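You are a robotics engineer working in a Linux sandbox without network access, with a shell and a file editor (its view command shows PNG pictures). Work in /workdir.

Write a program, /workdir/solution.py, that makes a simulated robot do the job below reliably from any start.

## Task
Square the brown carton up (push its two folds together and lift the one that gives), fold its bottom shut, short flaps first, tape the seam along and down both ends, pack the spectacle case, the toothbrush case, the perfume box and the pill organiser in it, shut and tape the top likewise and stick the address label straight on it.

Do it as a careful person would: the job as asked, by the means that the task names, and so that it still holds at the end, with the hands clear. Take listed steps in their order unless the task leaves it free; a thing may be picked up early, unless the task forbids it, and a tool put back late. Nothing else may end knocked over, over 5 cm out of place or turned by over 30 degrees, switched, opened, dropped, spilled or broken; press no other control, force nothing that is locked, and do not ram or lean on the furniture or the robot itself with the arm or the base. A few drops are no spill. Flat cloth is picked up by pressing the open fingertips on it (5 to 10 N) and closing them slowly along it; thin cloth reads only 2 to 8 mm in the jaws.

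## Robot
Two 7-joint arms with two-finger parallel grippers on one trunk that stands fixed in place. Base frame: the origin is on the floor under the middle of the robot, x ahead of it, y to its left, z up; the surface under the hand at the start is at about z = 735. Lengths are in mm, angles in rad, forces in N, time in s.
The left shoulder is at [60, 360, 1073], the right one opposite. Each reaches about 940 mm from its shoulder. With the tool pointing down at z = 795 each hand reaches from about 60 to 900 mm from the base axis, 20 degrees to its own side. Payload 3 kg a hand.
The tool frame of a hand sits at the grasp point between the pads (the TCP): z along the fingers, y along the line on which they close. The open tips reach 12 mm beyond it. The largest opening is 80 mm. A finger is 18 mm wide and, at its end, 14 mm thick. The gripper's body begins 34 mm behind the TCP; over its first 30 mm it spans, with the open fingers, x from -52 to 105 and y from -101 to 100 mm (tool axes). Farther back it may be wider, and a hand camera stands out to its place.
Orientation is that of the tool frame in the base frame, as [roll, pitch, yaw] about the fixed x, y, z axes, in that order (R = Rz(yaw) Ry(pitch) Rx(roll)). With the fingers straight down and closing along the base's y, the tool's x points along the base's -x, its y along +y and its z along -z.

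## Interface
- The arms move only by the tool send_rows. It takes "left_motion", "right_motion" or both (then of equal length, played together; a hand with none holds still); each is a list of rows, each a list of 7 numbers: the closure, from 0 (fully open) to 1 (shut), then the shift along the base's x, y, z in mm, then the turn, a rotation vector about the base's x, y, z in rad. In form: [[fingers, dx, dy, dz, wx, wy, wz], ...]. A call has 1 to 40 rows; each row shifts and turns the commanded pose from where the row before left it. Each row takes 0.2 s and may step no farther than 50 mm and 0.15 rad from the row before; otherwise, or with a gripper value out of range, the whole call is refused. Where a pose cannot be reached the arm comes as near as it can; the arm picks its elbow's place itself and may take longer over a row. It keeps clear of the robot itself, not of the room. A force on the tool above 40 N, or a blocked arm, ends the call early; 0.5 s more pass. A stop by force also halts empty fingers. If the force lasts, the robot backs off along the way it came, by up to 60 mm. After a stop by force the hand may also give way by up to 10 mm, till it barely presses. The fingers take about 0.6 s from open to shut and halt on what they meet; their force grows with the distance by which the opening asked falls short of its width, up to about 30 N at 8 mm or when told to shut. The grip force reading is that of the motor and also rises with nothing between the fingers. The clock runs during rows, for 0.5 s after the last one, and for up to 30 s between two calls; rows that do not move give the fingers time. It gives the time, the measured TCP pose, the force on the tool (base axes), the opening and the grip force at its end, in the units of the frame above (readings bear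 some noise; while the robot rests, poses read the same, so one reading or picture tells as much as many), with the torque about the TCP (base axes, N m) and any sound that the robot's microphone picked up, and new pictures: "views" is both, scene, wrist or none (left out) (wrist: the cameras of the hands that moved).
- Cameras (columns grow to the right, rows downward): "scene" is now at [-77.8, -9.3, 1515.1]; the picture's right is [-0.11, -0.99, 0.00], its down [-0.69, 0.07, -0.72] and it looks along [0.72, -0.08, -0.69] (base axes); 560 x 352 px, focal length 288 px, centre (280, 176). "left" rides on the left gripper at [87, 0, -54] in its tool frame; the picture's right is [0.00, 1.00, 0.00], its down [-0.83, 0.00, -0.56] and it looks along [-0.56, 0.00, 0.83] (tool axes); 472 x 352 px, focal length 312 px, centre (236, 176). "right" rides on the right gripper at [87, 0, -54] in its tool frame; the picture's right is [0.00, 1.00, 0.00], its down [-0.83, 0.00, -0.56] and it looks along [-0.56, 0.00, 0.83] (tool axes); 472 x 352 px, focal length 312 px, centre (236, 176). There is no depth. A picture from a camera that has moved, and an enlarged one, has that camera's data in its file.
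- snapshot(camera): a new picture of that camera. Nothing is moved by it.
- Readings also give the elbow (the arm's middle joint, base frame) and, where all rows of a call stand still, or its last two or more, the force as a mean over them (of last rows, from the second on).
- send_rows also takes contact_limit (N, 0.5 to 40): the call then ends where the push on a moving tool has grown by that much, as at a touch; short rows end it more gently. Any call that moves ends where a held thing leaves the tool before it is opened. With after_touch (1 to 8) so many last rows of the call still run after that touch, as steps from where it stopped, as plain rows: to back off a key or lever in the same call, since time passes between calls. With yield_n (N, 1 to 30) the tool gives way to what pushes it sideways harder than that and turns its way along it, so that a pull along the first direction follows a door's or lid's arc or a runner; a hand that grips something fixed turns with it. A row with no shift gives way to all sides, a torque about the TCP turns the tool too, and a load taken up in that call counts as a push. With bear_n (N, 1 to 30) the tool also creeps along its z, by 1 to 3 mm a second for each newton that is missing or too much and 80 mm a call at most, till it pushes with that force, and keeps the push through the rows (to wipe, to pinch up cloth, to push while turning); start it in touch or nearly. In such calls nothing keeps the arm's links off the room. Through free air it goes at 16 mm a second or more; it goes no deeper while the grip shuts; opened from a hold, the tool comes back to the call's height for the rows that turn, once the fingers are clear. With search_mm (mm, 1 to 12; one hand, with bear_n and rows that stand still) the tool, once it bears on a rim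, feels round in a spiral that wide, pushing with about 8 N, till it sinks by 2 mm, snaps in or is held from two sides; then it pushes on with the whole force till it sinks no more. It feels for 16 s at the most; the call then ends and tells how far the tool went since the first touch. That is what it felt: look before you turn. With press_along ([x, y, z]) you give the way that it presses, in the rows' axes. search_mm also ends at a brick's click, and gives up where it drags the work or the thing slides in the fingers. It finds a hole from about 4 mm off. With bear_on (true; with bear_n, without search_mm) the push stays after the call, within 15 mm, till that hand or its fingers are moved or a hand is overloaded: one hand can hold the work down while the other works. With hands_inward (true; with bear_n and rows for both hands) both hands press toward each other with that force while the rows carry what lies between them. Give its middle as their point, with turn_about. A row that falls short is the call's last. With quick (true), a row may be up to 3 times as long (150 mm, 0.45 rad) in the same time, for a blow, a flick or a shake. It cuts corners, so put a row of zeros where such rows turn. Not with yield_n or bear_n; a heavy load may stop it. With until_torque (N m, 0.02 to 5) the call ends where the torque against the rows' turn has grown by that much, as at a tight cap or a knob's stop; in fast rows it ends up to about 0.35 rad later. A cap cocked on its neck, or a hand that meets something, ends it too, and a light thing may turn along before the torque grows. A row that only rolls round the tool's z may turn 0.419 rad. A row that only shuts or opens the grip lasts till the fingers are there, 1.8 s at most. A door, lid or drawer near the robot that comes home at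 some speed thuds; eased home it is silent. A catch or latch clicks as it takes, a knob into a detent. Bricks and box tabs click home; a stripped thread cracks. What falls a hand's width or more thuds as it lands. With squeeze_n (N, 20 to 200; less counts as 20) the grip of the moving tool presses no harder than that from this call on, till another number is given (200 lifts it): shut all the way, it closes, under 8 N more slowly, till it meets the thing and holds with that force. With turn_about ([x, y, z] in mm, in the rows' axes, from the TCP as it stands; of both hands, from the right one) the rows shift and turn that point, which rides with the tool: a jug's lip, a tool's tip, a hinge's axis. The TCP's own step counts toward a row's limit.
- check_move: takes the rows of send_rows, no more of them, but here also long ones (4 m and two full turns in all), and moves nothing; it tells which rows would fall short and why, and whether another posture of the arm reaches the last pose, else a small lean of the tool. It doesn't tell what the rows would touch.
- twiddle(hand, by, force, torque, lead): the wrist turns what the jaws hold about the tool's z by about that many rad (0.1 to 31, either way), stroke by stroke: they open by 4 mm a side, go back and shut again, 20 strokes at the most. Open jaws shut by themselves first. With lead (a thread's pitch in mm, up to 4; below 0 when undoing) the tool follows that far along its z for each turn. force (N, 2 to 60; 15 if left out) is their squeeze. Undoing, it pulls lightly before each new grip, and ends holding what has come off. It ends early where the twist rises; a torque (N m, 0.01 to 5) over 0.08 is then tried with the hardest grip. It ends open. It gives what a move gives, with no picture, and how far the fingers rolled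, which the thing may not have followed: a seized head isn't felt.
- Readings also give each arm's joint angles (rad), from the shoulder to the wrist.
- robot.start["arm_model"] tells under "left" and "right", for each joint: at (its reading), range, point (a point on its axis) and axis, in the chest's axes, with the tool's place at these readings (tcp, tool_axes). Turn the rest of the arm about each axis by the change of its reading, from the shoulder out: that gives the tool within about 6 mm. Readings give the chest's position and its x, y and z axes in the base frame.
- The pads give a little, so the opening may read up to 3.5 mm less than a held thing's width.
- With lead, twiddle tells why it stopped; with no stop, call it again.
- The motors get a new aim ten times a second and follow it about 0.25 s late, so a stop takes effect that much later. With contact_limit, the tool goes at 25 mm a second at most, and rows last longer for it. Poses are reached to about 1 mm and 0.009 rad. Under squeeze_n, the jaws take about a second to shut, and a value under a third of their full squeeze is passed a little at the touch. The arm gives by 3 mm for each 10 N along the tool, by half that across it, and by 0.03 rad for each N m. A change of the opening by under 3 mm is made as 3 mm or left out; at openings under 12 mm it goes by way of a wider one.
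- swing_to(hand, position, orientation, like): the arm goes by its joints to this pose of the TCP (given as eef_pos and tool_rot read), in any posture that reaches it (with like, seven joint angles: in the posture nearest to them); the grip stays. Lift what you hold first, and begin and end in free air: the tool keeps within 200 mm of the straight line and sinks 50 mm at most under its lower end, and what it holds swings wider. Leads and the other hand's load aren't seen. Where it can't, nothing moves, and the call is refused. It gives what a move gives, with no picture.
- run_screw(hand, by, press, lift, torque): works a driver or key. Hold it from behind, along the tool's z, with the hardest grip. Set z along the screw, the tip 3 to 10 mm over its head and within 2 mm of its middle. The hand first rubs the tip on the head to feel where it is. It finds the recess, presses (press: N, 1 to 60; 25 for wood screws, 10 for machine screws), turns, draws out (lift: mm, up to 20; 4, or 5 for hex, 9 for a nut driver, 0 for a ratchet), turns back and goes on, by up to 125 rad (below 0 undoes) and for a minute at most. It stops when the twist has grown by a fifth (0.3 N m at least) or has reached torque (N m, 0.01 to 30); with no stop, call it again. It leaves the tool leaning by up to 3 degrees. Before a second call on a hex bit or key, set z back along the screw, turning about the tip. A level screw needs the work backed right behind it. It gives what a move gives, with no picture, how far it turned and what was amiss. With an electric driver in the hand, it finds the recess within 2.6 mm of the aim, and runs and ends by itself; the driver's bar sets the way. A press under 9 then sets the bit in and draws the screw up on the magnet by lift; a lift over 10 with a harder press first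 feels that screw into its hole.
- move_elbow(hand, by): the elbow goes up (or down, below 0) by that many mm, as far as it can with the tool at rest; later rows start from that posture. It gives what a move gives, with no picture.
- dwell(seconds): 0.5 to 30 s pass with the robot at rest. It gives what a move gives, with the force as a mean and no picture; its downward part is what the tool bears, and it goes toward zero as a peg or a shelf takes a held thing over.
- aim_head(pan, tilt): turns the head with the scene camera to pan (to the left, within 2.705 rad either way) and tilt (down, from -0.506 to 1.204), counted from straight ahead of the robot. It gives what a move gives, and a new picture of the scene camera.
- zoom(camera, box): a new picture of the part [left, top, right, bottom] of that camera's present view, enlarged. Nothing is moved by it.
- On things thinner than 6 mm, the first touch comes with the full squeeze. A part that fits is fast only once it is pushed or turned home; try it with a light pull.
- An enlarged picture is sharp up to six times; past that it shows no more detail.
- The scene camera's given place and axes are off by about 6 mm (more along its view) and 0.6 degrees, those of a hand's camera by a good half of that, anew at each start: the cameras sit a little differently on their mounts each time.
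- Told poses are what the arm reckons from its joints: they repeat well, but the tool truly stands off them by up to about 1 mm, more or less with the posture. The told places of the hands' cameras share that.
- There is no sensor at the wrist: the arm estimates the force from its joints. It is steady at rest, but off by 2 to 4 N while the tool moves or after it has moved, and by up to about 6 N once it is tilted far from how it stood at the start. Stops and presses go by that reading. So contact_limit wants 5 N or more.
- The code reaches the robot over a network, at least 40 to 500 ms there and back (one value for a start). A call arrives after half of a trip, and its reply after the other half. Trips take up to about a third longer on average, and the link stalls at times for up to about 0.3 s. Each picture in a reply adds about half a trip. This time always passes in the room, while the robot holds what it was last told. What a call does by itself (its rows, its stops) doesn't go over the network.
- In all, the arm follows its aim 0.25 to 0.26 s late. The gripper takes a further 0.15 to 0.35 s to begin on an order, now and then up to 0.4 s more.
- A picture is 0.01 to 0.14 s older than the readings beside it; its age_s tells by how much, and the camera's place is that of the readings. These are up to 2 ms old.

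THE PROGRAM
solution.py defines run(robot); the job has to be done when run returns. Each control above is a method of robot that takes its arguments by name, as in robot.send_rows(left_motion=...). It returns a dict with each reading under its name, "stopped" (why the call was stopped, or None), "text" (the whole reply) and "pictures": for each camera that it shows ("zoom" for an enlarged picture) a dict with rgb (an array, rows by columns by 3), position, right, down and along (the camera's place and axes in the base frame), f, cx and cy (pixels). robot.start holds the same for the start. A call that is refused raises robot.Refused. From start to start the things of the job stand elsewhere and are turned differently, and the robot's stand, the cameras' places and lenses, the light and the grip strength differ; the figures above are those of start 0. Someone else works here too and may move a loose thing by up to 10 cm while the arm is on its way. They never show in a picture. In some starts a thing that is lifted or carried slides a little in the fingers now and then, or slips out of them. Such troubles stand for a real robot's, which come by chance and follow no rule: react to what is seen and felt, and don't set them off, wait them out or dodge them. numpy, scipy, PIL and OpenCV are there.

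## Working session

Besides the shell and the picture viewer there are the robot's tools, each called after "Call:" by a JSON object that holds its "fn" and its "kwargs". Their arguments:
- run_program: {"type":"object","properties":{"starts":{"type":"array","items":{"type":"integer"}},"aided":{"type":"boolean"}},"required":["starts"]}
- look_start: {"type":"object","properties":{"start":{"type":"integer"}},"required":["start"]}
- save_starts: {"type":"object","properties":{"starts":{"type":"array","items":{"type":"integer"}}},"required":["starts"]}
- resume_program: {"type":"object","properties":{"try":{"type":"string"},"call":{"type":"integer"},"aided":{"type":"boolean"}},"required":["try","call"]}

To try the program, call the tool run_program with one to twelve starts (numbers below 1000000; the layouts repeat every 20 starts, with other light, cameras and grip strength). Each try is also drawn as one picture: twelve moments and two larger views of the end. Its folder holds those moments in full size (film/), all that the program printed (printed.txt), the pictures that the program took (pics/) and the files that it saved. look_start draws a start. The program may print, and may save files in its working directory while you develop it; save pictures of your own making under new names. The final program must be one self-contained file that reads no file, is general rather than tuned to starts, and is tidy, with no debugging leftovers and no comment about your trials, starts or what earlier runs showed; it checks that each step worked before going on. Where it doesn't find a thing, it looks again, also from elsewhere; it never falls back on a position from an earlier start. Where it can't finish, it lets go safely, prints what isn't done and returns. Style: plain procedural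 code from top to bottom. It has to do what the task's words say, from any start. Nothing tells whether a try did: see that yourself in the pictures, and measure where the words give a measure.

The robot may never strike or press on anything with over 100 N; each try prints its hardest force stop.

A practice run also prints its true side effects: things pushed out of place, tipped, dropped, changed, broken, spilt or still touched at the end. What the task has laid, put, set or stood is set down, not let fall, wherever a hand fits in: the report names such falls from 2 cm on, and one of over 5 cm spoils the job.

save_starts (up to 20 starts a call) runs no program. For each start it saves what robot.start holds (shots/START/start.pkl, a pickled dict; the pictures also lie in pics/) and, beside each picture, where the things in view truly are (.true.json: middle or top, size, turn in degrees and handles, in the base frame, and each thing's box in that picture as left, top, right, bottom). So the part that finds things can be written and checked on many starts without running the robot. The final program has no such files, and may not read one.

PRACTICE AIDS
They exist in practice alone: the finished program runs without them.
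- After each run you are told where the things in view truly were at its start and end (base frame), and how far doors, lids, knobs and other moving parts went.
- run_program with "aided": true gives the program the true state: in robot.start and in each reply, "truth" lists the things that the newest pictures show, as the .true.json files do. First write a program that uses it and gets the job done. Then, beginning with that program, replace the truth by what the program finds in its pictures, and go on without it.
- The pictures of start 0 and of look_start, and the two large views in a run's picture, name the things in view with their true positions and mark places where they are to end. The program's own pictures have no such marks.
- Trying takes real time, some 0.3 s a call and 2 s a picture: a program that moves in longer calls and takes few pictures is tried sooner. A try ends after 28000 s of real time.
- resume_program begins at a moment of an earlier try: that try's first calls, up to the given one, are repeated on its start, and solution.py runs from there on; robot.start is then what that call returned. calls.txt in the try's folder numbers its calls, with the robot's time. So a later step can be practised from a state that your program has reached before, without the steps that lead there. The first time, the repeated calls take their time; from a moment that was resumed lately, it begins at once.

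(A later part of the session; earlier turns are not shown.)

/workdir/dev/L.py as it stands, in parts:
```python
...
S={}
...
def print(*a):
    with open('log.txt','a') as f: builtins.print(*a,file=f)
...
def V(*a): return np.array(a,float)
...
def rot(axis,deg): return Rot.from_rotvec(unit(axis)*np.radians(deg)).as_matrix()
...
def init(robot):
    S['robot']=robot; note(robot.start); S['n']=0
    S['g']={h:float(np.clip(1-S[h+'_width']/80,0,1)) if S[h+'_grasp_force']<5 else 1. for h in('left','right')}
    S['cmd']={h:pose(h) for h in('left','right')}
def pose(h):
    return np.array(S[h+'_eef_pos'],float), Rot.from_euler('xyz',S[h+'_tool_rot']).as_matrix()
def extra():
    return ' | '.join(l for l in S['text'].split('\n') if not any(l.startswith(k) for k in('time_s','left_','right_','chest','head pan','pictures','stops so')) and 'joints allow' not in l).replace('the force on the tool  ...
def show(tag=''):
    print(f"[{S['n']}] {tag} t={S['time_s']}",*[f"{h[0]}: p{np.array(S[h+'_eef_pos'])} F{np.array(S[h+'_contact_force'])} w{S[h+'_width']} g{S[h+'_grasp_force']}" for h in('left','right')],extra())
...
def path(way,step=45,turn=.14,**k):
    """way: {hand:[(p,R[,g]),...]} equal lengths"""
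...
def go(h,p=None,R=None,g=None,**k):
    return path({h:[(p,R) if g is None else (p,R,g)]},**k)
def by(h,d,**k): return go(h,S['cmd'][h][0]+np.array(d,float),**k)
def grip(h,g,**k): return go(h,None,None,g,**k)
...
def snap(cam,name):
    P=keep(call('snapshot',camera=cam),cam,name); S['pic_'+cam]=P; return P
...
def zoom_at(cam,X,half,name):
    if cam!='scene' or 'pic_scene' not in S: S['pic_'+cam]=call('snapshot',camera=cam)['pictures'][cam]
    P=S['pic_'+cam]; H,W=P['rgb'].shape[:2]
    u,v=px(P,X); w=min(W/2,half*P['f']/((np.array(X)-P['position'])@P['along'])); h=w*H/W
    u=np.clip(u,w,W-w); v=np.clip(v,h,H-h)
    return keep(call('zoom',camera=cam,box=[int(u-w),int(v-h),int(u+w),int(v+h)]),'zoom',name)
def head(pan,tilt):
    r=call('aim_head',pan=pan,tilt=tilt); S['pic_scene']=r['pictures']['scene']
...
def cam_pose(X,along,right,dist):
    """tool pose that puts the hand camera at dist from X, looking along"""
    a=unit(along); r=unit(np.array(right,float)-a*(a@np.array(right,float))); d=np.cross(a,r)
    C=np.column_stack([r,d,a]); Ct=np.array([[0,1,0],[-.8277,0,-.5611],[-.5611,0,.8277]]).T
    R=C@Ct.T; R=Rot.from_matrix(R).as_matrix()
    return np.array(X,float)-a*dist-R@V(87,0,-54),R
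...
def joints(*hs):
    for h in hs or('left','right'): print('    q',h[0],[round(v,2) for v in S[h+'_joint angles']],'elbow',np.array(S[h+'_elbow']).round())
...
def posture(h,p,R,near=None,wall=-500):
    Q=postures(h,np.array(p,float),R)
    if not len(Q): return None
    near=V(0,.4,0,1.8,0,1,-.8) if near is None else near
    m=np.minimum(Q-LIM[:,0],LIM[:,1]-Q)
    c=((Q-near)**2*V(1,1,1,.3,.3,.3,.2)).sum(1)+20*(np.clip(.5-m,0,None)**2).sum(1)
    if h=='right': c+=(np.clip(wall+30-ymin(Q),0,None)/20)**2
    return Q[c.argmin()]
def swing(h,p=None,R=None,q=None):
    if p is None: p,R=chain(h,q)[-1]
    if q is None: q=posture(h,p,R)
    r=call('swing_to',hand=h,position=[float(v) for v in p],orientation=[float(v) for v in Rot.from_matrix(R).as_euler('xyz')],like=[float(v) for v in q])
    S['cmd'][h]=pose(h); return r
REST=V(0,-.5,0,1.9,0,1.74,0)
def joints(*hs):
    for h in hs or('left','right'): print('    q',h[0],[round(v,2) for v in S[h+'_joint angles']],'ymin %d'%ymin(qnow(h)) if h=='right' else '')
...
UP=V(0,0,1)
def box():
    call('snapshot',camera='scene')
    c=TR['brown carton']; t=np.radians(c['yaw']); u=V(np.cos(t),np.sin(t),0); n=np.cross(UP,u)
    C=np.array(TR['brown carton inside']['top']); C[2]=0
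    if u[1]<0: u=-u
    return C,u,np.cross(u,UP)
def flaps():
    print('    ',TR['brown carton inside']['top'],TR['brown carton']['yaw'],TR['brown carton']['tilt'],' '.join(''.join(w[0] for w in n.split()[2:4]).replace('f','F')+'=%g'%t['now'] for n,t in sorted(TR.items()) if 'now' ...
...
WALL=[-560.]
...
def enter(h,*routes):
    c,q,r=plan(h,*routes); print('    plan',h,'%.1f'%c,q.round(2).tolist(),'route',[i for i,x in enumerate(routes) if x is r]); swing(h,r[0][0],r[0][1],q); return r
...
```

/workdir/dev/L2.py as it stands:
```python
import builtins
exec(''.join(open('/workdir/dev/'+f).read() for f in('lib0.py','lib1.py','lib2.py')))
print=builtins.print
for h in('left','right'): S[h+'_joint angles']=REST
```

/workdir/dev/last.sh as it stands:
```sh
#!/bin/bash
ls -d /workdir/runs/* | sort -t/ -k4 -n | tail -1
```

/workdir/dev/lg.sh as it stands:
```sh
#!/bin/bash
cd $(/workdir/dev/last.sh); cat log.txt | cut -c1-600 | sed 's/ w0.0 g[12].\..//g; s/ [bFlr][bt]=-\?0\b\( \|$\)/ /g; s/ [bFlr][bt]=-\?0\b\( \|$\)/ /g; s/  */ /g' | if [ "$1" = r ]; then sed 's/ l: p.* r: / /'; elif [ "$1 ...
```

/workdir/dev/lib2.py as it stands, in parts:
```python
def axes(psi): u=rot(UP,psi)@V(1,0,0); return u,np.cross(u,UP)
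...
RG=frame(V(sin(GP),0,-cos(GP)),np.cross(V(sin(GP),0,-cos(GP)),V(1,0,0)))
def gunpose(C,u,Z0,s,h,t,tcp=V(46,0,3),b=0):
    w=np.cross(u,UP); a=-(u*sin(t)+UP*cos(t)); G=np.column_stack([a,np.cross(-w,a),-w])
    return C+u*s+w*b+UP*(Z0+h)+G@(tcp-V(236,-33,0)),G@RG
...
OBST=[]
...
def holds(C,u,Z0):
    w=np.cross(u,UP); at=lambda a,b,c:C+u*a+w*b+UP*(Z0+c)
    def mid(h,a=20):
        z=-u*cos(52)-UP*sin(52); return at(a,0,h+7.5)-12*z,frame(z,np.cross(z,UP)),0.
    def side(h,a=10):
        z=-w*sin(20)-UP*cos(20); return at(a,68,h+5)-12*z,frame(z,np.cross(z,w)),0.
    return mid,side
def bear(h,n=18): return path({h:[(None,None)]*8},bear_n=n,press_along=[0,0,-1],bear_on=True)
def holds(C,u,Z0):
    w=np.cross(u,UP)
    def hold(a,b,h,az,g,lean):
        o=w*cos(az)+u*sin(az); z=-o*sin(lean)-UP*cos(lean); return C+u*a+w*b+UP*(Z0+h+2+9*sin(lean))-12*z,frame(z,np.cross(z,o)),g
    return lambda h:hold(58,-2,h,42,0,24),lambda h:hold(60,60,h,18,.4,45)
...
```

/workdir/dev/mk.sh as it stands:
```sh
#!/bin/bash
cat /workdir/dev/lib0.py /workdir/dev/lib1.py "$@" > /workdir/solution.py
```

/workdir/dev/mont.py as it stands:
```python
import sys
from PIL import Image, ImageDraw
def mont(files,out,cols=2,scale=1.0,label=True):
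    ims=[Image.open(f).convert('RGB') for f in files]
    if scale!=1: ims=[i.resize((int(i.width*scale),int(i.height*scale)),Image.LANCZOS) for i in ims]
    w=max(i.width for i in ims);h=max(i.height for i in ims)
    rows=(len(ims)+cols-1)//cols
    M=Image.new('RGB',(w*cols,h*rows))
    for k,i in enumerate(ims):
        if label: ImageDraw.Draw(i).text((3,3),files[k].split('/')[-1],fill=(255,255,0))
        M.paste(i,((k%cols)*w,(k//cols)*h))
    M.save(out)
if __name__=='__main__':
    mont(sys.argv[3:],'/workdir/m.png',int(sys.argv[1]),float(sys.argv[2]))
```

```bash
cd /workdir; dev/lg.sh; d=$(dev/last.sh); python3 dev/mont.py 3 .8 $d/a?.png
```

```text
(-160, -55, -25) roller -160 -55 F 1.4 -3.2 T -0.50 w 22.1 L 18.6 
 [663.0, -54.0, 916.0] -55.0 90 bb=90.3 bw=90.1 Fb=90.3 lb=90 lt=1.3 lw=89.9 rb=90
(-146, -55, -25) roller -147 -55 F -0.1 -4.1 T -0.22 w 22.1 L 18.1 
 [663.0, -54.0, 916.0] -55.0 90 bb=90.3 bw=90.1 Fb=90.3 lb=90 lt=1.3 lw=89.9 rb=90
(-131, -55, -25) roller -136 -56 F -3.1 -3.2 T -0.62 w 22.1 L 18.7 
 [663.0, -54.0, 916.0] -55.0 90 bb=90.3 bw=90.1 Fb=90.3 lb=90 lt=1.3 lw=89.9 rb=90
(-132, -30, -25) roller -136 -31 F -3.3 -6.6 T -0.63 w 22.1 L 18.9 
 [663.0, -54.0, 916.0] -55.0 90 bb=90.3 bw=90.1 Fb=90.3 lb=90 lt=1.3 lw=89.9 rb=90
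(-132, 0, -25) roller -136 -0 F -0.6 -5.3 T -0.70 w 22.1 L 18.9 
 [663.0, -54.0, 916.0] -55.0 90 bb=90.3 bw=90.1 Fb=90.3 lb=90 lt=1.3 lw=89.9 rb=90
(-110, 13, -22) roller -109 14 F -0.5 -2.7 T -0.05 w 22.1 L 18.1 
 [663.0, -54.0, 916.0] -55.0 90 bb=90.3 bw=90.1 Fb=90.3 lb=90 lt=1.3 lw=89.9 rb=90
 G [782.0, -226.0, 1047.0] 128.0 89 in tool: centre [ 43.6 -17.1 23.3] handle [-39.5 0.5 -19.2] T [0.11, -0.24, -0.1]
(-80, 12, -18) roller -79 14 F 1.4 0.1 T 0.08 w 22.1 L 18.2 heard: rip
 [663.0, -54.0, 916.0] -55.0 90 bb=90.3 bw=90.1 Fb=90.3 lb=90 lt=1.3 lw=89.9 rb=90
(-50, 12, -15) roller -49 14 F -0.7 -2.0 T 0.00 w 22.1 L 18.1 heard: rip
 [663.0, -54.0, 916.0] -55.0 90 bb=90.3 bw=90.1 Fb=90.3 lb=90 lt=1.3 lw=89.9 rb=90
 G [739.0, -165.0, 1059.0] 129.0 89 in tool: centre [ 43.2 -16.9 22.2] handle [-39.5 0.1 -20. ] T [0.22, -0.31, 0.04]
 [663.0, -54.0, 916.0] -55.0 90 bb=90.3 bw=90.1 Fb=90.3 lb=90 lt=1.3 lw=89.9 rb=90 rw=89.9
[16] side t=272.5 l: p[682.8 35.6 938.8] F[-2.2 3.3 16.9] w47.5 g0.1 r: p[ 737.4 -162.1 1110.2] F[-2.3 -0.9 -1.2] w22.1 g31.7 
 [664.0, -53.0, 916.0] -55.0 90 bb=90.3 bw=90.1 Fb=90.3 lb=90 lt=1.3 lw=89.9 rb=90 rw=89.9
(0, 12, -10) roller 1 14 F -1.6 2.3 T 0.21 w 22.1 L 18.8 heard: rip, rip
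 [664.0, -53.0, 916.0] -55.0 90 bb=90.3 bw=90.1 Fb=90.3 lb=90 lt=1.3 lw=89.9 rb=90 rw=89.9
 G [703.0, -115.0, 1066.0] 129.0 89 in tool: centre [ 43.2 -16.7 22.3] handle [-40.2 0.4 -19.9] T [0.28, -0.04, -0.01]
(60, 12, 0) roller 61 14 F -0.9 4.4 T 0.01 w 22.1 L 18.5 heard: rip, rip
 [664.0, -53.0, 916.0] -55.0 90 bb=90.3 bw=90.1 Fb=90.2 lb=90 lt=1.3 lw=89.9 rb=90 rw=89.9
(110, 12, 25) roller 108 14 F -2.2 4.4 T -0.06 w 22.1 L 18.4 heard: rip, rip
 [664.0, -53.0, 916.0] -55.0 90 bb=90.3 bw=90.1 Fb=90.2 lb=90 lt=1.3 lw=89.9 rb=90 rw=89.9
 G [590.0, 46.0, 1085.0] -57.0 89 in tool: centre [ 43.4 -16.6 22.5] handle [-39.6 0.8 -20.2] T [-0.16, 0.12, 0.2]
(133, 0, 52) roller 134 1 F 3.2 -0.8 T 0.37 w 22.1 L 18.6 heard: rip
 [664.0, -53.0, 916.0] -55.0 90 bb=90.3 bw=90.1 Fb=90.2 lb=90 lt=1.3 lw=89.9 rb=90 rw=89.9
 G [538.0, 121.0, 1049.0] -56.0 90 in tool: centre [ 43.1 -16.5 21.8] handle [-40.2 1.4 -20.3] T [0.28, 0.25, 0.03]
(132, -25, 52) roller 135 -25 F 3.5 -0.4 T 0.55 w 22.1 L 18.9 
 [664.0, -53.0, 916.0] -55.0 90 bb=90.3 bw=90.1 Fb=90.2 lb=90 lt=1.3 lw=89.9 rb=90 rw=89.9
(132, -55, 52) roller 134 -55 F 4.7 0.0 T 0.60 w 22.1 L 19.2 
 [664.0, -53.0, 916.0] -55.0 90 bb=90.3 bw=90.1 Fb=90.2 lb=90 lt=1.3 lw=89.9 rb=90 rw=89.9
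 G [538.0, 120.0, 993.0] -56.0 89 in tool: centre [ 43.3 -16.1 21.9] handle [-39.7 0.7 -19.8] T [0.39, 0.49, 0.16]
(132, -55, 42) roller 134 -55 F 4.8 -2.1 T 0.44 w 22.1 L 19.1 heard: snap
 [664.0, -54.0, 916.0] -55.0 90 bb=90.3 bw=90.1 Fb=90.2 lb=90 lt=1.3 lw=89.9 rb=90 rw=89.9
(132, -55, 33) roller 139 -53 F 8.5 2.2 T 0.67 w 22.1 L 17.1 
 [664.0, -54.0, 916.0] -55.0 90 bb=90.3 bw=90.1 Fb=90.2 lb=90 lt=1.3 lw=89.9 rb=90 rw=89.9
 G [563.0, 86.0, 1014.0] -56.0 90 in tool: centre [ 43.7 -15.8 22.6] handle [-39.8 0.1 -20.1] T [0.49, 0.47, 0.03]
(170, -45, 33) roller 169 -43 F -0.4 -2.2 T 0.11 w 22.1 L 18.6 
 [664.0, -54.0, 916.0] -55.0 90 bb=90.3 bw=90.1 Fb=90.2 lb=90 lt=1.3 lw=89.9 rb=90 rw=89.9
 G [544.0, 113.0, 1023.0] -57.0 89 in tool: centre [ 43.7 -16.1 22.7] handle [-40.2 -0. -20.1] T [0.14, -0.01, 0.16]
 q r [2.0, 0.94, -1.15, 1.8, 2.13, -0.17, -1.72] ymin -263
```

View /workdir/m.png

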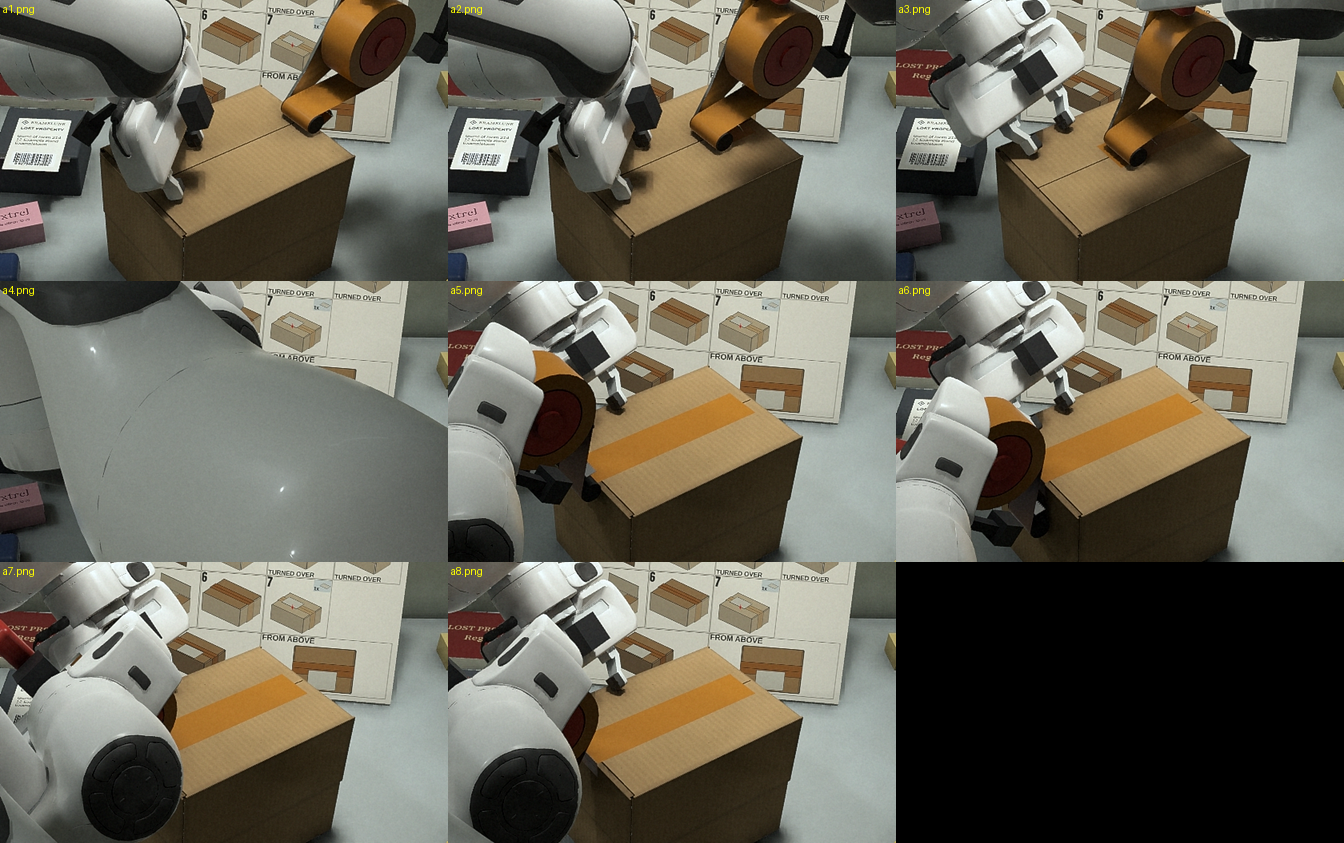

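```bash
cd /workdir; cat > dev/e25.py <<'E'
def run(robot):
    init(robot); WALL[0]=-600; S['g']['left']=.4
    C,u,v=box(); w=v; gp=lambda s,h,t:gunpose(C,u,921.5,s,h,t,V(45.7,0,.8))
    by('left',UP*60+w*40); swing('left',q=REST); flaps()
    path({'right':[gp(170,60,33),gp(100,120,10),gp(-100,120,-10),gp(-190,100,-25)]},step=30); flaps()
    head(0,.72); zoom_at('scene',C+u*123+UP*890,110,'a1'); zoom_at('scene',C-u*110+UP*920,90,'a2'); zoom_at('scene',gp(-190,100,-25)[0]-UP*140+u*80,100,'a3')
    P=cam_pose(C+u*123+UP*890,-u-UP*.6,np.cross(-u,UP),220); swing('left',*P); snap('left','a4'); snap('right','a5')
    print(S['text'])
E
dev/mk.sh dev/lib2.py dev/e25.py
```

```text
(no output)
```

Call:
{"fn": "resume_program", "kwargs": {"try": "040_start14", "call": 133, "aided": true}}

```text
start 14: the program ran to its end; ended at 315 s after 11 calls; force stops 0; side effects: lp gun is still touched; picture: runs/041_start14/film.png
truly, at the start (base frame, mm): brown carton middle [713.0, -28.0, 737.0], turned -93.0 degrees; spectacle case middle [615.0, 276.0, 752.0], turned 95.0 degrees; brown carton inside top [668.0, -26.0, 823.0], turned -93.0 degrees; toothbrush case middle [673.0, -465.0, 748.0], turned -82.0 degrees; perfume box middle [703.0, 228.0, 753.0], turned -72.0 degrees; pill organiser middle [591.0, -396.0, 746.0], turned 77.0 degrees; address label middle [814.0, 200.0, 810.0], turned -93.0 degrees; brown carton back bottom flap middle [611.0, -193.0, 747.0], turned to 0.0 degrees (shut 90.0, open 0.0); brown carton back wall middle [705.0, -197.0, 747.0], turned to 178.0 degrees (shut 90.0, open 0.0); label feeder middle [840.0, 199.0, 772.0], turned -93.0 degrees; brown carton left bottom flap middle [625.0, 12.0, 744.0], turned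 to 0.0 degrees (shut 90.0, open 0.0); brown carton front bottom flap middle [619.0, -23.0, 737.0], turned to 0.0 degrees (shut 90.0, open 0.0); brown carton left wall middle [714.0, 7.0, 744.0], turned to 2.0 degrees (shut 90.0, open 0.0); brown carton back top flap middle [798.0, -202.0, 747.0], turned to 0.0 degrees (shut 90.0, open 0.0); brown carton left top flap middle [804.0, 3.0, 744.0], turned to 0.0 degrees (shut 90.0, open 0.0); brown carton front top flap middle [806.0, -32.0, 737.0], turned to 0.0 degrees (shut 90.0, open 0.0)
truly, at the end (base frame, mm): brown carton middle [593.0, -102.0, 871.0], turned -55.0 degrees; brown carton inside top [664.0, -53.0, 916.0], turned -55.0 degrees; toothbrush case middle [673.0, -465.0, 748.0], turned -82.0 degrees; perfume box middle [703.0, 228.0, 753.0], turned -72.0 degrees; pill organiser middle [591.0, -396.0, 746.0], turned 77.0 degrees; address label middle [814.0, 200.0, 810.0], turned -93.0 degrees; red tape gun middle [833.0, -296.0, 1129.0], turned 128.0 degrees; brown carton left wall middle [595.0, 47.0, 871.0], turned to 89.9 degrees (shut 90.0, open 0.0); brown carton left bottom flap middle [619.0, 12.0, 918.0], turned to 90.0 degrees (shut 90.0, open 0.0); brown carton left top flap middle [595.0, 47.0, 782.0], turned to 1.3 degrees (shut 90.0, open 0.0); brown carton front bottom flap middle [628.0, -78.0, 922.0], turned to 90.2 degrees (shut 90.0, open 0.0); brown carton back bottom flap middle [700.0, -28.0, 922.0], turned to 90.3 degrees (shut 90.0, open 0.0); brown carton back wall middle [736.0, -3.0, 871.0], turned to 90.1 degrees (shut 90.0, open 0.0); brown carton front top flap middle [593.0, -102.0, 778.0], turned to -0.3 degrees (shut 90.0, open 0.0); brown carton back top flap middle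 [734.0, -4.0, 778.0], turned to 2.2 degrees (shut 90.0, open 0.0); label feeder middle [840.0, 199.0, 772.0], turned -93.0 degrees
truly, parts that move: brown carton back bottom flap turns from 90 (shut) to 0 (open) degrees: 0 at the start, 0 to 90.3 on the way, 90.3 at the end; brown carton back wall turns from 90 (shut) to 0 (open) degrees: 178 at the start, 90.1 to 178 on the way, 90.1 at the end; brown carton left bottom flap turns from 90 (shut) to 0 (open) degrees: 0 at the start, 0 to 90 on the way, 90 at the end; brown carton front bottom flap turns from 90 (shut) to 0 (open) degrees: 0 at the start, 0 to 90.3 on the way, 90.2 at the end; brown carton left wall turns from 90 (shut) to 0 (open) degrees: 2 at the start, 2 to 89.9 on the way, 89.9 at the end; brown carton back top flap turns from 90 (shut) to 0 (open) degrees: 0 at the start, 0 to 2.2 on the way, 2.2 at the end; brown carton left top flap turns from 90 (shut) to 0 (open) degrees: 0 at the start, 0 to 1.3 on the way, 1.3 at the end; brown carton front top flap turns from 90 (shut) to 0 (open) degrees: 0 at the start, -0.5 to 0.1 on the way, -0.3 at the end
```

```bash
cd /workdir; dev/lg.sh; d=$(dev/last.sh); python3 dev/mont.py 3 .9 $d/a?.png
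```

```text
 [664.0, -53.0, 916.0] -55.0 90 bb=90.3 bw=90.1 Fb=90.2 lb=90 lt=1.3 lw=89.9 rb=90 rw=89.9
 [664.0, -53.0, 916.0] -55.0 90 bb=90.3 bw=90.1 Fb=90.2 rb=90 rw=89.9
taken
```

View /workdir/m.png

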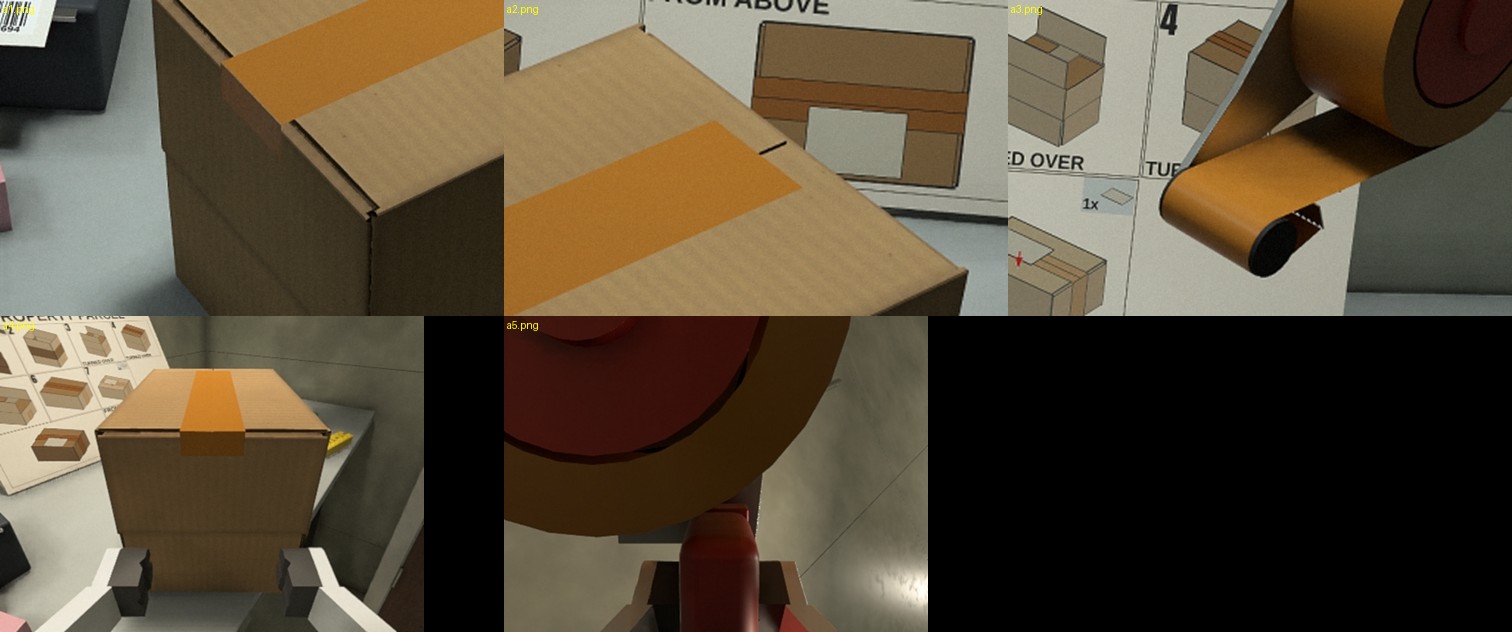

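```bash
cd /workdir; cat > dev/e26.py <<'E'
def run(robot):
    init(robot); WALL[0]=-600; S['g']['left']=0
    C,u,v=box(); w=v; bear('left'); tcp=V(45.7,0,.8)
    gp=lambda s,h,t:gunpose(C,u,921.5,s,h,t,tcp); mid,side=holds(C,u,921.5)
    def to(*W,**k):
        path({'right':[gp(*x) for x in W]},**{'step':8,'turn':.06,**k})
        p,R=pose('right'); X=p+R@RG.T@(V(236,-33,0)-tcp)-C; F=np.array(S['right_contact_force'])
        print(W[-1],'roller %.0f %.0f F %.1f %.1f T %.2f'%(X@u,X[2]-921.5,F@u,F[2],S['right_ft_torque']@np.cross(u,UP)),'w',S['right_width'],'L',S['left_contact_force'][2],extra())
    t=-38
    to((-160,-65,t),step=20); to((-146,-65,t)); to((-127,-65,t),step=3); flaps()
    to((-127,-35,t)); to((-128,-5,t)); to((-129,7,t),(-124,12,t+4),(-110,12,-28))
    to((-80,11,-18)); to((-50,11,-15))
    by('left',[0,0,35],step=15); path({'left':[side(35),side(3)]},step=25); bear('left')
    to((0,11,-10),(60,11,0),(110,11,25),step=12)
    to((123,12,40),(130,8,48),(130,0,52)); to((128,-40,54));  to((128,-80,56))
    for t in(52,48,44,40): to((131,-80,t))
    to((170,-70,40),(170,60,33),step=20,views='scene'); flaps()
    by('left',UP*60+w*40); swing('left',q=REST)
    path({'right':[gp(100,120,10),gp(-100,120,-10),gp(-190,140,-25)]},step=30)
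    G=rot(UP,-87); P=V(809,-446,764)+G@tcp; R=G@RG; OBST.append((C+UP*830,u,V(124,89,95)))
    enter('right',[(P+UP*300,R),(P,R)]); go('right',P+UP*12,R,step=25); go('right',P-UP*6,R,contact_limit=6,step=2); show('down'); grip('right',.4); by('right',UP*150)
    P=cam_pose(C+u*123+UP*890,-u-UP*.6,np.cross(-u,UP),220); swing('left',*P); snap('left','a1')
    P=cam_pose(C-u*123+UP*890,u-UP*.8,np.cross(u,UP),240); swing('right',*P); snap('right','a2'); head(0,.72); zoom_at('scene',C+UP*900,200,'a3'); flaps()
E
python3 dev/fake.py dev/lib2.py,dev/e26.py 661 -55 125 | tail -2; dev/mk.sh dev/lib2.py dev/e26.py
```

```text
  !! call 25 right miss 111 joint 5 margin -1.88 ymin -549
    plan right 2.3 [0.21, 0.74, -0.43, 1.13, -0.21, 1.25, -1.68] route [0]Traceback (most recent call last):
  File "/workdir/dev/fake.py", line 45, in <module>
    M['run'](Fake(M,T))
    ~~~~~~~~^^^^^^^^^^^
  File "<string>", line 281, in run
  File "<string>", line 144, in swing
TypeError: 'NoneType' object is not iterable
```

Call:
{"fn": "resume_program", "kwargs": {"try": "039_start14", "call": 102, "aided": true}}

```text
start 14: the program crashed; ended at 302 s after 26 calls; force stops 0; side effects: lp gun is still touched; picture: runs/042_start14/film.png
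truly, at the start (base frame, mm): brown carton middle [713.0, -28.0, 737.0], turned -93.0 degrees; spectacle case middle [615.0, 276.0, 752.0], turned 95.0 degrees; brown carton inside top [668.0, -26.0, 823.0], turned -93.0 degrees; toothbrush case middle [673.0, -465.0, 748.0], turned -82.0 degrees; perfume box middle [703.0, 228.0, 753.0], turned -72.0 degrees; pill organiser middle [591.0, -396.0, 746.0], turned 77.0 degrees; address label middle [814.0, 200.0, 810.0], turned -93.0 degrees; brown carton back bottom flap middle [611.0, -193.0, 747.0], turned to 0.0 degrees (shut 90.0, open 0.0); brown carton back wall middle [705.0, -197.0, 747.0], turned to 178.0 degrees (shut 90.0, open 0.0); label feeder middle [840.0, 199.0, 772.0], turned -93.0 degrees; brown carton left bottom flap middle [625.0, 12.0, 744.0], turned to 0.0 degrees (shut 90.0, open 0.0); brown carton front bottom flap middle [619.0, -23.0, 737.0], turned to 0.0 degrees (shut 90.0, open 0.0); brown carton left wall middle [714.0, 7.0, 744.0], turned to 2.0 degrees (shut 90.0, open 0.0); brown carton back top flap middle [798.0, -202.0, 747.0], turned to 0.0 degrees (shut 90.0, open 0.0); brown carton left top flap middle [804.0, 3.0, 744.0], turned to 0.0 degrees (shut 90.0, open 0.0); brown carton front top flap middle [806.0, -32.0, 737.0], turned to 0.0 degrees (shut 90.0, open 0.0)
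truly, at the end (base frame, mm): brown carton middle [594.0, -104.0, 871.0], turned -55.0 degrees; spectacle case middle [615.0, 276.0, 752.0], turned 95.0 degrees; brown carton inside top [665.0, -54.0, 916.0], turned -55.0 degrees; toothbrush case middle [673.0, -465.0, 748.0], turned -82.0 degrees; perfume box middle [703.0, 228.0, 753.0], turned -72.0 degrees; pill organiser middle [591.0, -396.0, 746.0], turned 77.0 degrees; address label middle [814.0, 200.0, 810.0], turned -93.0 degrees; red tape gun middle [744.0, -176.0, 1176.0], turned 130.0 degrees; brown carton right bottom flap middle [710.0, -119.0, 918.0], turned to 90.0 degrees (shut 90.0, open 0.0); brown carton front bottom flap middle [629.0, -79.0, 922.0], turned to 90.2 degrees (shut 90.0, open 0.0); brown carton back bottom flap middle [701.0, -29.0, 922.0], turned to 90.3 degrees (shut 90.0, open 0.0); brown carton right wall middle [735.0, -154.0, 871.0], turned to 90.0 degrees (shut 90.0, open 0.0); brown carton left bottom flap middle [620.0, 10.0, 918.0], turned to 90.0 degrees (shut 90.0, open 0.0); brown carton back wall middle [736.0, -4.0, 871.0], turned to 90.0 degrees (shut 90.0, open 0.0); brown carton left wall middle [595.0, 45.0, 871.0], turned to 90.0 degrees (shut 90.0, open 0.0)
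truly, parts that move: brown carton back bottom flap turns from 90 (shut) to 0 (open) degrees: 0 at the start, 0 to 90.3 on the way, 90.3 at the end; brown carton back wall turns from 90 (shut) to 0 (open) degrees: 178 at the start, 90 to 178 on the way, 90 at the end; brown carton left bottom flap turns from 90 (shut) to 0 (open) degrees: 0 at the start, 0 to 90 on the way, 90 at the end; brown carton front bottom flap turns from 90 (shut) to 0 (open) degrees: 0 at the start, 0 to 90.3 on the way, 90.2 at the end; brown carton left wall turns from 90 (shut) to 0 (open) degrees: 2 at the start, 2 to 90 on the way, 90 at the end; brown carton back top flap turns from 90 (shut) to 0 (open) degrees: 0 at the start, 0 to 0 on the way, 0 at the end; brown carton left top flap turns from 90 (shut) to 0 (open) degrees: 0 at the start, 0 to 1.3 on the way, 1.3 at the end; brown carton front top flap turns from 90 (shut) to 0 (open) degrees: 0 at the start, 0 to 0.2 on the way, 0.1 at the end
Traceback (most recent call last):
  File "solution.py", line 279, in run
    enter('right',[(P+UP*300,R),(P,R)]); go('right',P+UP*12,R,step=25); go('right',P-UP*6,R,contact_limit=6,step=2); show('down'); grip('right',.4); by('right',UP*150)
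    ~~~~~^^^^^^^^^^^^^^^^^^^^^^^^^^^^^^
  File "solution.py", line 201, in enter
    c,q,r=plan(h,*routes); print('    plan',h,'%.1f'%c,q.round(2).tolist(),'route',[i for i,x in enumerate(routes) if x is r]); swing(h,r[0][0],r[0][1],q); return r
                                                                                                                                ~~~~~^^^^^^^^^^^^^^^^^^^^^
  File "solution.py", line 144, in swing
    r=call('swing_to',hand=h,position=[float(v) for v in p],orientation=[float(v) for v in Rot.from_matrix(R).as_euler('xyz')],like=[float(v) for v in q])
  File "solution.py", line 151, in call
    r=note(getattr(S['robot'],name)(**k))
           ~~~~~~~~~~~~~~~~~~~~~~~~^^^^^
Refused: it found no way there; nothing moved
```

```bash
cd /workdir; dev/lg.sh; d=$(dev/last.sh); python3 dev/mont.py 3 .9 $d/a?.png
```

```text
(-160, -65, -38) roller -162 -65 F 0.5 -2.5 T -0.31 w 22.1 L 18.9 
(-146, -65, -38) roller -147 -65 F -0.3 -3.7 T -0.35 w 22.1 L 18.5 
(-127, -65, -38) roller -135 -68 F -6.2 -4.5 T -1.11 w 22.1 L 18.9 
 [663.0, -54.0, 916.0] -55.0 90 bb=90.3 bw=90.1 Fb=90.3 lb=90 lt=1.3 lw=89.9 rb=90 rw=89.9
(-127, -35, -38) roller -135 -40 F -4.2 -7.6 T -1.06 w 22.1 L 19.1 heard: rip
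(-128, -5, -38) roller -134 -8 F -3.8 -7.2 T -0.72 w 22.1 L 19.1 heard: rip
(-110, 12, -28) roller -109 14 F -0.9 -0.1 T 0.26 w 21.8 L 17.6 heard: rip
(-80, 11, -18) roller -79 14 F -1.8 3.5 T 0.32 w 21.8 L 17.6 heard: rip, rip
(-50, 11, -15) roller -50 14 F -0.1 2.7 T 0.28 w 21.8 L 17.9 heard: rip
(110, 11, 25) roller 107 14 F -0.3 6.6 T -0.41 w 21.8 L 18.0 heard: rip, rip, rip, rip
(130, 0, 52) roller 134 -0 F 3.9 1.3 T 0.72 w 22.1 L 17.4 heard: rip
(128, -40, 54) roller 134 -42 F 5.2 -1.4 T 0.86 w 22.1 L 17.4 heard: rip
(128, -80, 56) roller 134 -81 F 6.0 -0.1 T 0.77 w 22.1 L 17.1 
(131, -80, 52) roller 134 -80 F 4.3 -2.4 T 0.48 w 22.1 L 17.3 
(131, -80, 48) roller 134 -80 F 2.9 -2.4 T 0.38 w 22.1 L 18.0 
(131, -80, 44) roller 136 -78 F 11.2 2.4 T 0.28 w 22.1 L 17.8 
(131, -80, 40) roller 141 -77 F 15.5 4.0 T 0.53 w 22.1 L 16.3 
(170, 60, 33) roller 171 62 F 1.9 -2.6 T 0.07 w 22.1 L 19.0 heard: snap
 [665.0, -55.0, 916.0] -55.0 90 bb=90.3 bw=90 Fb=90.2 lb=90 lt=1.3 lw=90 rb=90 rw=90
[25] REACH t=301.8 l: p[ 433.7 359.7 1329.9] F[-2.1 -0.1 0.7] w47.9 g0.0 r: p[ 737.4 -167.6 1227.1] F[-3.3 -0.9 -2.6] w22.1 g31.6 right hand out of reach, approached as far as the arm can: row 15 (row 15: joint 5, 6 at its end (1 is at the shoulder); short by 30.0 mm and 0.035 rad)
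 plan right 1.3 [-0.02, 0.7, -0.07, 1.11, -0.46, 1.29, -1.57] route [0]
    ~~~~~^^^^^^^^^^^^^^^^^^^^^^^^^^^^^^
  File "solution.py", line 201, in enter
    c,q,r=plan(h,*routes); print('    plan',h,'%.1f'%c,q.round(2).tolist(),'route',[i for i,x in enumerate(routes) if x is r]); swing(h,r[0][0],r[0][1],q); return r
                                                                                                                                ~~~~~^^^^^^^^^^^^^^^^^^^^^
  File "solution.py", line 144, in swing
    r=call('swing_to',hand=h,position=[float(v) for v in p],orientation=[float(v) for v in Rot.from_matrix(R).as_euler('xyz')],like=[float(v) for v in q])Traceback (most recent call last):
  File "/workdir/dev/mont.py", line 14, in <module>
    mont(sys.argv[3:],'/workdir/m.png',int(sys.argv[1]),float(sys.argv[2]))
    ~~~~^^^^^^^^^^^^^^^^^^^^^^^^^^^^^^^^^^^^^^^^^^^^^^^^^^^^^^^^^^^^^^^^^^^
  File "/workdir/dev/mont.py", line 4, in mont
    ims=[Image.open(f).convert('RGB') for f in files]
         ~~~~~~~~~~^^^
    fp = builtins.open(filename, "rb")
FileNotFoundError: [Errno 2] No such file or directory: '/workdir/runs/042_start14/a?.png'
```

View /workdir/m.png

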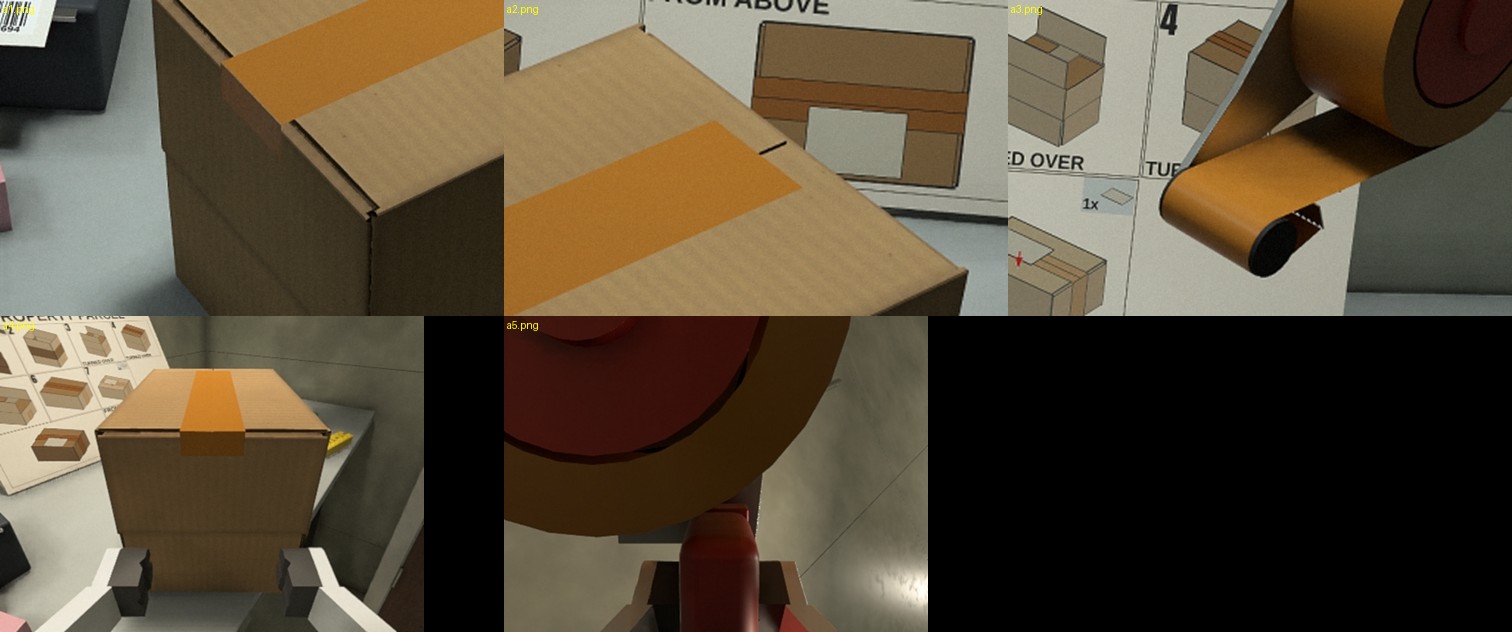

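```bash
cd /workdir; tail -8 runs/042*/calls.txt; cat > dev/e27.py <<'E'
def run(robot):
    init(robot); WALL[0]=-600; S['g']['left']=.4
    C,u,v=box(); w=v; tcp=V(45.7,0,.8); joints()
    gp=lambda s,h,t:gunpose(C,u,921.5,s,h,t,tcp)
    G=rot(UP,-87); P=V(809,-446,764)+G@tcp; R=G@RG; OBST.append((C+UP*830,u,V(124,89,95)))
    path({'right':[gp(100,70,10),gp(-100,70,-10),gp(-190,70,-25)]},step=30); joints('right')
    for up in(300,350,250):
        try: enter('right',[(P+UP*up,R),(P,R)]); break
        except robot.Refused as e: print(e)
    go('right',P+UP*12,R,step=25); go('right',P-UP*6,R,contact_limit=6,step=2); show('down'); grip('right',.4); by('right',UP*150)
    P=cam_pose(C+u*123+UP*890,-u-UP*.6,np.cross(-u,UP),220); swing('left',*P); snap('left','a1')
    P=cam_pose(C-u*123+UP*890,u-UP*1.6,np.cross(u,UP),200); swing('right',*P); snap('right','a2'); head(0,.72); zoom_at('scene',C+UP*900,200,'a3'); flaps()
E
python3 - <<'E'
exec(open('/workdir/dev/L2.py').read())
C=V(665,-54,0);u,w=axes(125)
print(posture('right',*cam_pose(C-u*123+UP*890,u-UP*1.6,np.cross(u,UP),200)))
E
dev/mk.sh dev/lib2.py dev/e27.py
```

```text
120 287.2 s send_rows
121 288.2 s send_rows
122 289.3 s send_rows
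123 290.4 s send_rows
124 293.2 s send_rows
125 294.3 s send_rows
126 297.7 s swing_to
127 301.8 s send_rows
None
```

```bash
cd /workdir; python3 - <<'E'
exec(open('/workdir/dev/L2.py').read())
C=V(665,-54,0);u,w=axes(125)
for r in(w,-w,u+w,u-w):
  for e in(.8,1.2,1.6): 
    P=cam_pose(C-u*123+UP*890,u-UP*e,r,200); print(r,e,P[0],P[1][:,2],posture('right',*P))
E
```

```text
[ 0.8  0.6 -0. ] 0.8 [ 798.2 -244.2  923.9] [-0.6  0.8 -0.1] None
[ 0.8  0.6 -0. ] 1.2 [ 793.  -236.8  945.1] [-0.6  0.8 -0.3] None
[ 0.8  0.6 -0. ] 1.6 [ 788.2 -230.   958.2] [-0.5  0.7 -0.4] None
[-0.8 -0.6  0. ] 0.8 [ 768.3 -201.5  989.1] [-0.2  0.2 -1. ] [ 0.1  0.7  0.1  1.2  0.2  1.4 -2.1]
[-0.8 -0.6  0. ] 1.2 [ 756.3 -184.3  998.5] [-0.1  0.1 -1. ] [ 0.1  0.6  0.2  1.3 -0.   1.2 -1.9]
[-0.8 -0.6  0. ] 1.6 [ 747.6 -172.  1002.4] [ 0. -0. -1.] [ 0.1  0.6  0.2  1.4 -0.1  1.1 -1.8]
[0.2 1.4 0. ] 0.8 [ 814.  -228.3  928.9] [-0.8  0.6 -0.1] None
[0.2 1.4 0. ] 1.2 [ 810.  -216.8  950.6] [-0.8  0.5 -0.4] None
[0.2 1.4 0. ] 1.6 [ 805.5 -207.6  963.4] [-0.8  0.4 -0.5] None
[-1.4  0.2  0. ] 0.8 [ 788.7 -192.1  984.1] [-0.4  0.1 -0.9] None
[-1.4  0.2  0. ] 1.2 [ 780.9 -175.2  993. ] [-0.4 -0.  -0.9] None
[-1.4  0.2  0. ] 1.6 [ 774.5 -163.4  997.2] [-0.3 -0.1 -0.9] None
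```

```bash
cd /workdir; sed -i 's/cam_pose(C-u\*123+UP\*890,u-UP\*1.6,np.cross(u,UP),200)/cam_pose(C-u*123+UP*890,u-UP*1.0,-w,210)/' dev/e27.py; dev/mk.sh dev/lib2.py dev/e27.py
```

```text
(no output)
```

Call:
{"fn": "resume_program", "kwargs": {"try": "042_start14", "call": 126, "aided": true}}

```text
start 14: the program ran to its end; ended at 320 s after 15 calls; force stops 0; side effects: lp gun is still touched; picture: runs/043_start14/film.png
truly, at the start (base frame, mm): brown carton middle [713.0, -28.0, 737.0], turned -93.0 degrees; spectacle case middle [615.0, 276.0, 752.0], turned 95.0 degrees; brown carton inside top [668.0, -26.0, 823.0], turned -93.0 degrees; toothbrush case middle [673.0, -465.0, 748.0], turned -82.0 degrees; perfume box middle [703.0, 228.0, 753.0], turned -72.0 degrees; pill organiser middle [591.0, -396.0, 746.0], turned 77.0 degrees; address label middle [814.0, 200.0, 810.0], turned -93.0 degrees; brown carton back bottom flap middle [611.0, -193.0, 747.0], turned to 0.0 degrees (shut 90.0, open 0.0); brown carton back wall middle [705.0, -197.0, 747.0], turned to 178.0 degrees (shut 90.0, open 0.0); label feeder middle [840.0, 199.0, 772.0], turned -93.0 degrees; brown carton left bottom flap middle [625.0, 12.0, 744.0], turned to 0.0 degrees (shut 90.0, open 0.0); brown carton front bottom flap middle [619.0, -23.0, 737.0], turned to 0.0 degrees (shut 90.0, open 0.0); brown carton left wall middle [714.0, 7.0, 744.0], turned to 2.0 degrees (shut 90.0, open 0.0); brown carton back top flap middle [798.0, -202.0, 747.0], turned to 0.0 degrees (shut 90.0, open 0.0); brown carton left top flap middle [804.0, 3.0, 744.0], turned to 0.0 degrees (shut 90.0, open 0.0); brown carton front top flap middle [806.0, -32.0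, 737.0], turned to 0.0 degrees (shut 90.0, open 0.0)
truly, at the end (base frame, mm): brown carton middle [561.0, -96.0, 871.0], turned -54.0 degrees; brown carton inside top [632.0, -46.0, 916.0], turned -54.0 degrees; toothbrush case middle [673.0, -465.0, 748.0], turned -82.0 degrees; perfume box middle [703.0, 228.0, 753.0], turned -72.0 degrees; pill organiser middle [591.0, -396.0, 746.0], turned 77.0 degrees; address label middle [814.0, 200.0, 810.0], turned -93.0 degrees; red tape gun middle [737.0, -163.0, 942.0], turned 118.0 degrees; brown carton left wall middle [560.0, 53.0, 871.0], turned to 90.0 degrees (shut 90.0, open 0.0); brown carton right bottom flap middle [678.0, -109.0, 918.0], turned to 90.0 degrees (shut 90.0, open 0.0); brown carton left bottom flap middle [586.0, 18.0, 918.0], turned to 90.0 degrees (shut 90.0, open 0.0); brown carton right wall middle [703.0, -144.0, 871.0], turned to 90.0 degrees (shut 90.0, open 0.0); brown carton left top flap middle [561.0, 52.0, 782.0], turned to 1.2 degrees (shut 90.0, open 0.0); brown carton back bottom flap middle [667.0, -20.0, 922.0], turned to 90.3 degrees (shut 90.0, open 0.0); brown carton front bottom flap middle [596.0, -71.0, 922.0], turned to 90.3 degrees (shut 90.0, open 0.0); brown carton right top flap middle [703.0, -144.0, 782.0], turned to 0.1 degrees (shut 90.0, open 0.0); brown carton back wall middle [702.0, 6.0, 871.0], turned to 90.0 degrees (shut 90.0, open 0.0)
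truly, parts that move: brown carton back bottom flap turns from 90 (shut) to 0 (open) degrees: 0 at the start, 0 to 90.3 on the way, 90.3 at the end; brown carton back wall turns from 90 (shut) to 0 (open) degrees: 178 at the start, 90 to 178 on the way, 90 at the end; brown carton left bottom flap turns from 90 (shut) to 0 (open) degrees: 0 at the start, 0 to 90.1 on the way, 90 at the end; brown carton front bottom flap turns from 90 (shut) to 0 (open) degrees: 0 at the start, 0 to 90.3 on the way, 90.3 at the end; brown carton left wall turns from 90 (shut) to 0 (open) degrees: 2 at the start, 2 to 90 on the way, 90 at the end; brown carton back top flap turns from 90 (shut) to 0 (open) degrees: 0 at the start, -1.4 to 1.9 on the way, -1.4 at the end; brown carton left top flap turns from 90 (shut) to 0 (open) degrees: 0 at the start, 0 to 1.3 on the way, 1.2 at the end; brown carton front top flap turns from 90 (shut) to 0 (open) degrees: 0 at the start, -0.1 to 1.5 on the way, 1.5 at the end
```

```bash
cd /workdir; dev/lg.sh; d=$(dev/last.sh); python3 dev/mont.py 3 .9 $d/a?.png
```

```text
 q l [-0.0, -0.5, 0.0, 1.9, 0.0, 1.74, 0.0] 
 q r [1.79, 0.56, -0.86, 1.62, 2.12, -0.46, -2.11] ymin -310
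[2] REACH t=302.2 l: p[ 434. 359.9 1329.8] F[-0.5 -2. 1.5] w47.9 g0.1 r: p[ 766.6 -200. 1170.8] F[-2.3 0.3 -4. ] w22.1 g31.9 right hand out of reach, approached as far as the arm can: row 15 (row 15: joint 5, 6 at its end (1 is at the shoulder); short by 15.0 mm and 0.035 rad)
 q r [-0.61, 0.85, 1.25, 1.17, 2.79, -0.57, -3.42] ymin -554
 plan right 1.4 [-0.02, 0.7, -0.07, 1.11, -0.46, 1.29, -1.57] route [0]
it found no way there; nothing moved
 plan right 1.4 [-0.02, 0.71, -0.06, 0.98, -0.45, 1.41, -1.62] route [0]
it found no way there; nothing moved
 plan right 1.4 [-0.03, 0.73, -0.05, 1.2, -0.49, 1.2, -1.52] route [0]
it found no way there; nothing moved
[6] REACH t=303.6 l: p[ 433.9 360. 1329.8] F[ 0.2 -1.6 0.9] w47.9 g0.1 r: p[ 766.2 -200.6 1170.5] F[-2.1 0.1 -3.6] w22.1 g31.3 right hand out of reach, approached as far as the arm can: row 1 (row 1: joint 5, 6 at its end (1 is at the shoulder); short by 23.0 mm and 0.105 rad)
[7] down t=306.1 l: p[ 433.9 360. 1329.8] F[-0.9 -2. 0.7] w47.9 g0.1 r: p[ 765.4 -201.2 1152.1] F[-3.2 1.9 -2.4] w22.1 g32.1 
[9] REACH t=308.5 l: p[ 433.8 360. 1329.8] F[-1.7 -0.7 -1.5] w47.9 g0.0 r: p[ 765.1 -201.3 1174.4] F[-3.8 -0.8 1.5] w47.9 g0.0 right hand out of reach, approached as far as the arm can: row 1 (row 1: joint 5, 6 at its end (1 is at the shoulder); short by 16.0 mm and 0.0 rad)
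 [632.0, -46.0, 916.0] -54.0 90 bb=90.3 bw=90 Fb=90.3 lb=90 lt=1.2 lw=90 rb=90 rw=90
```

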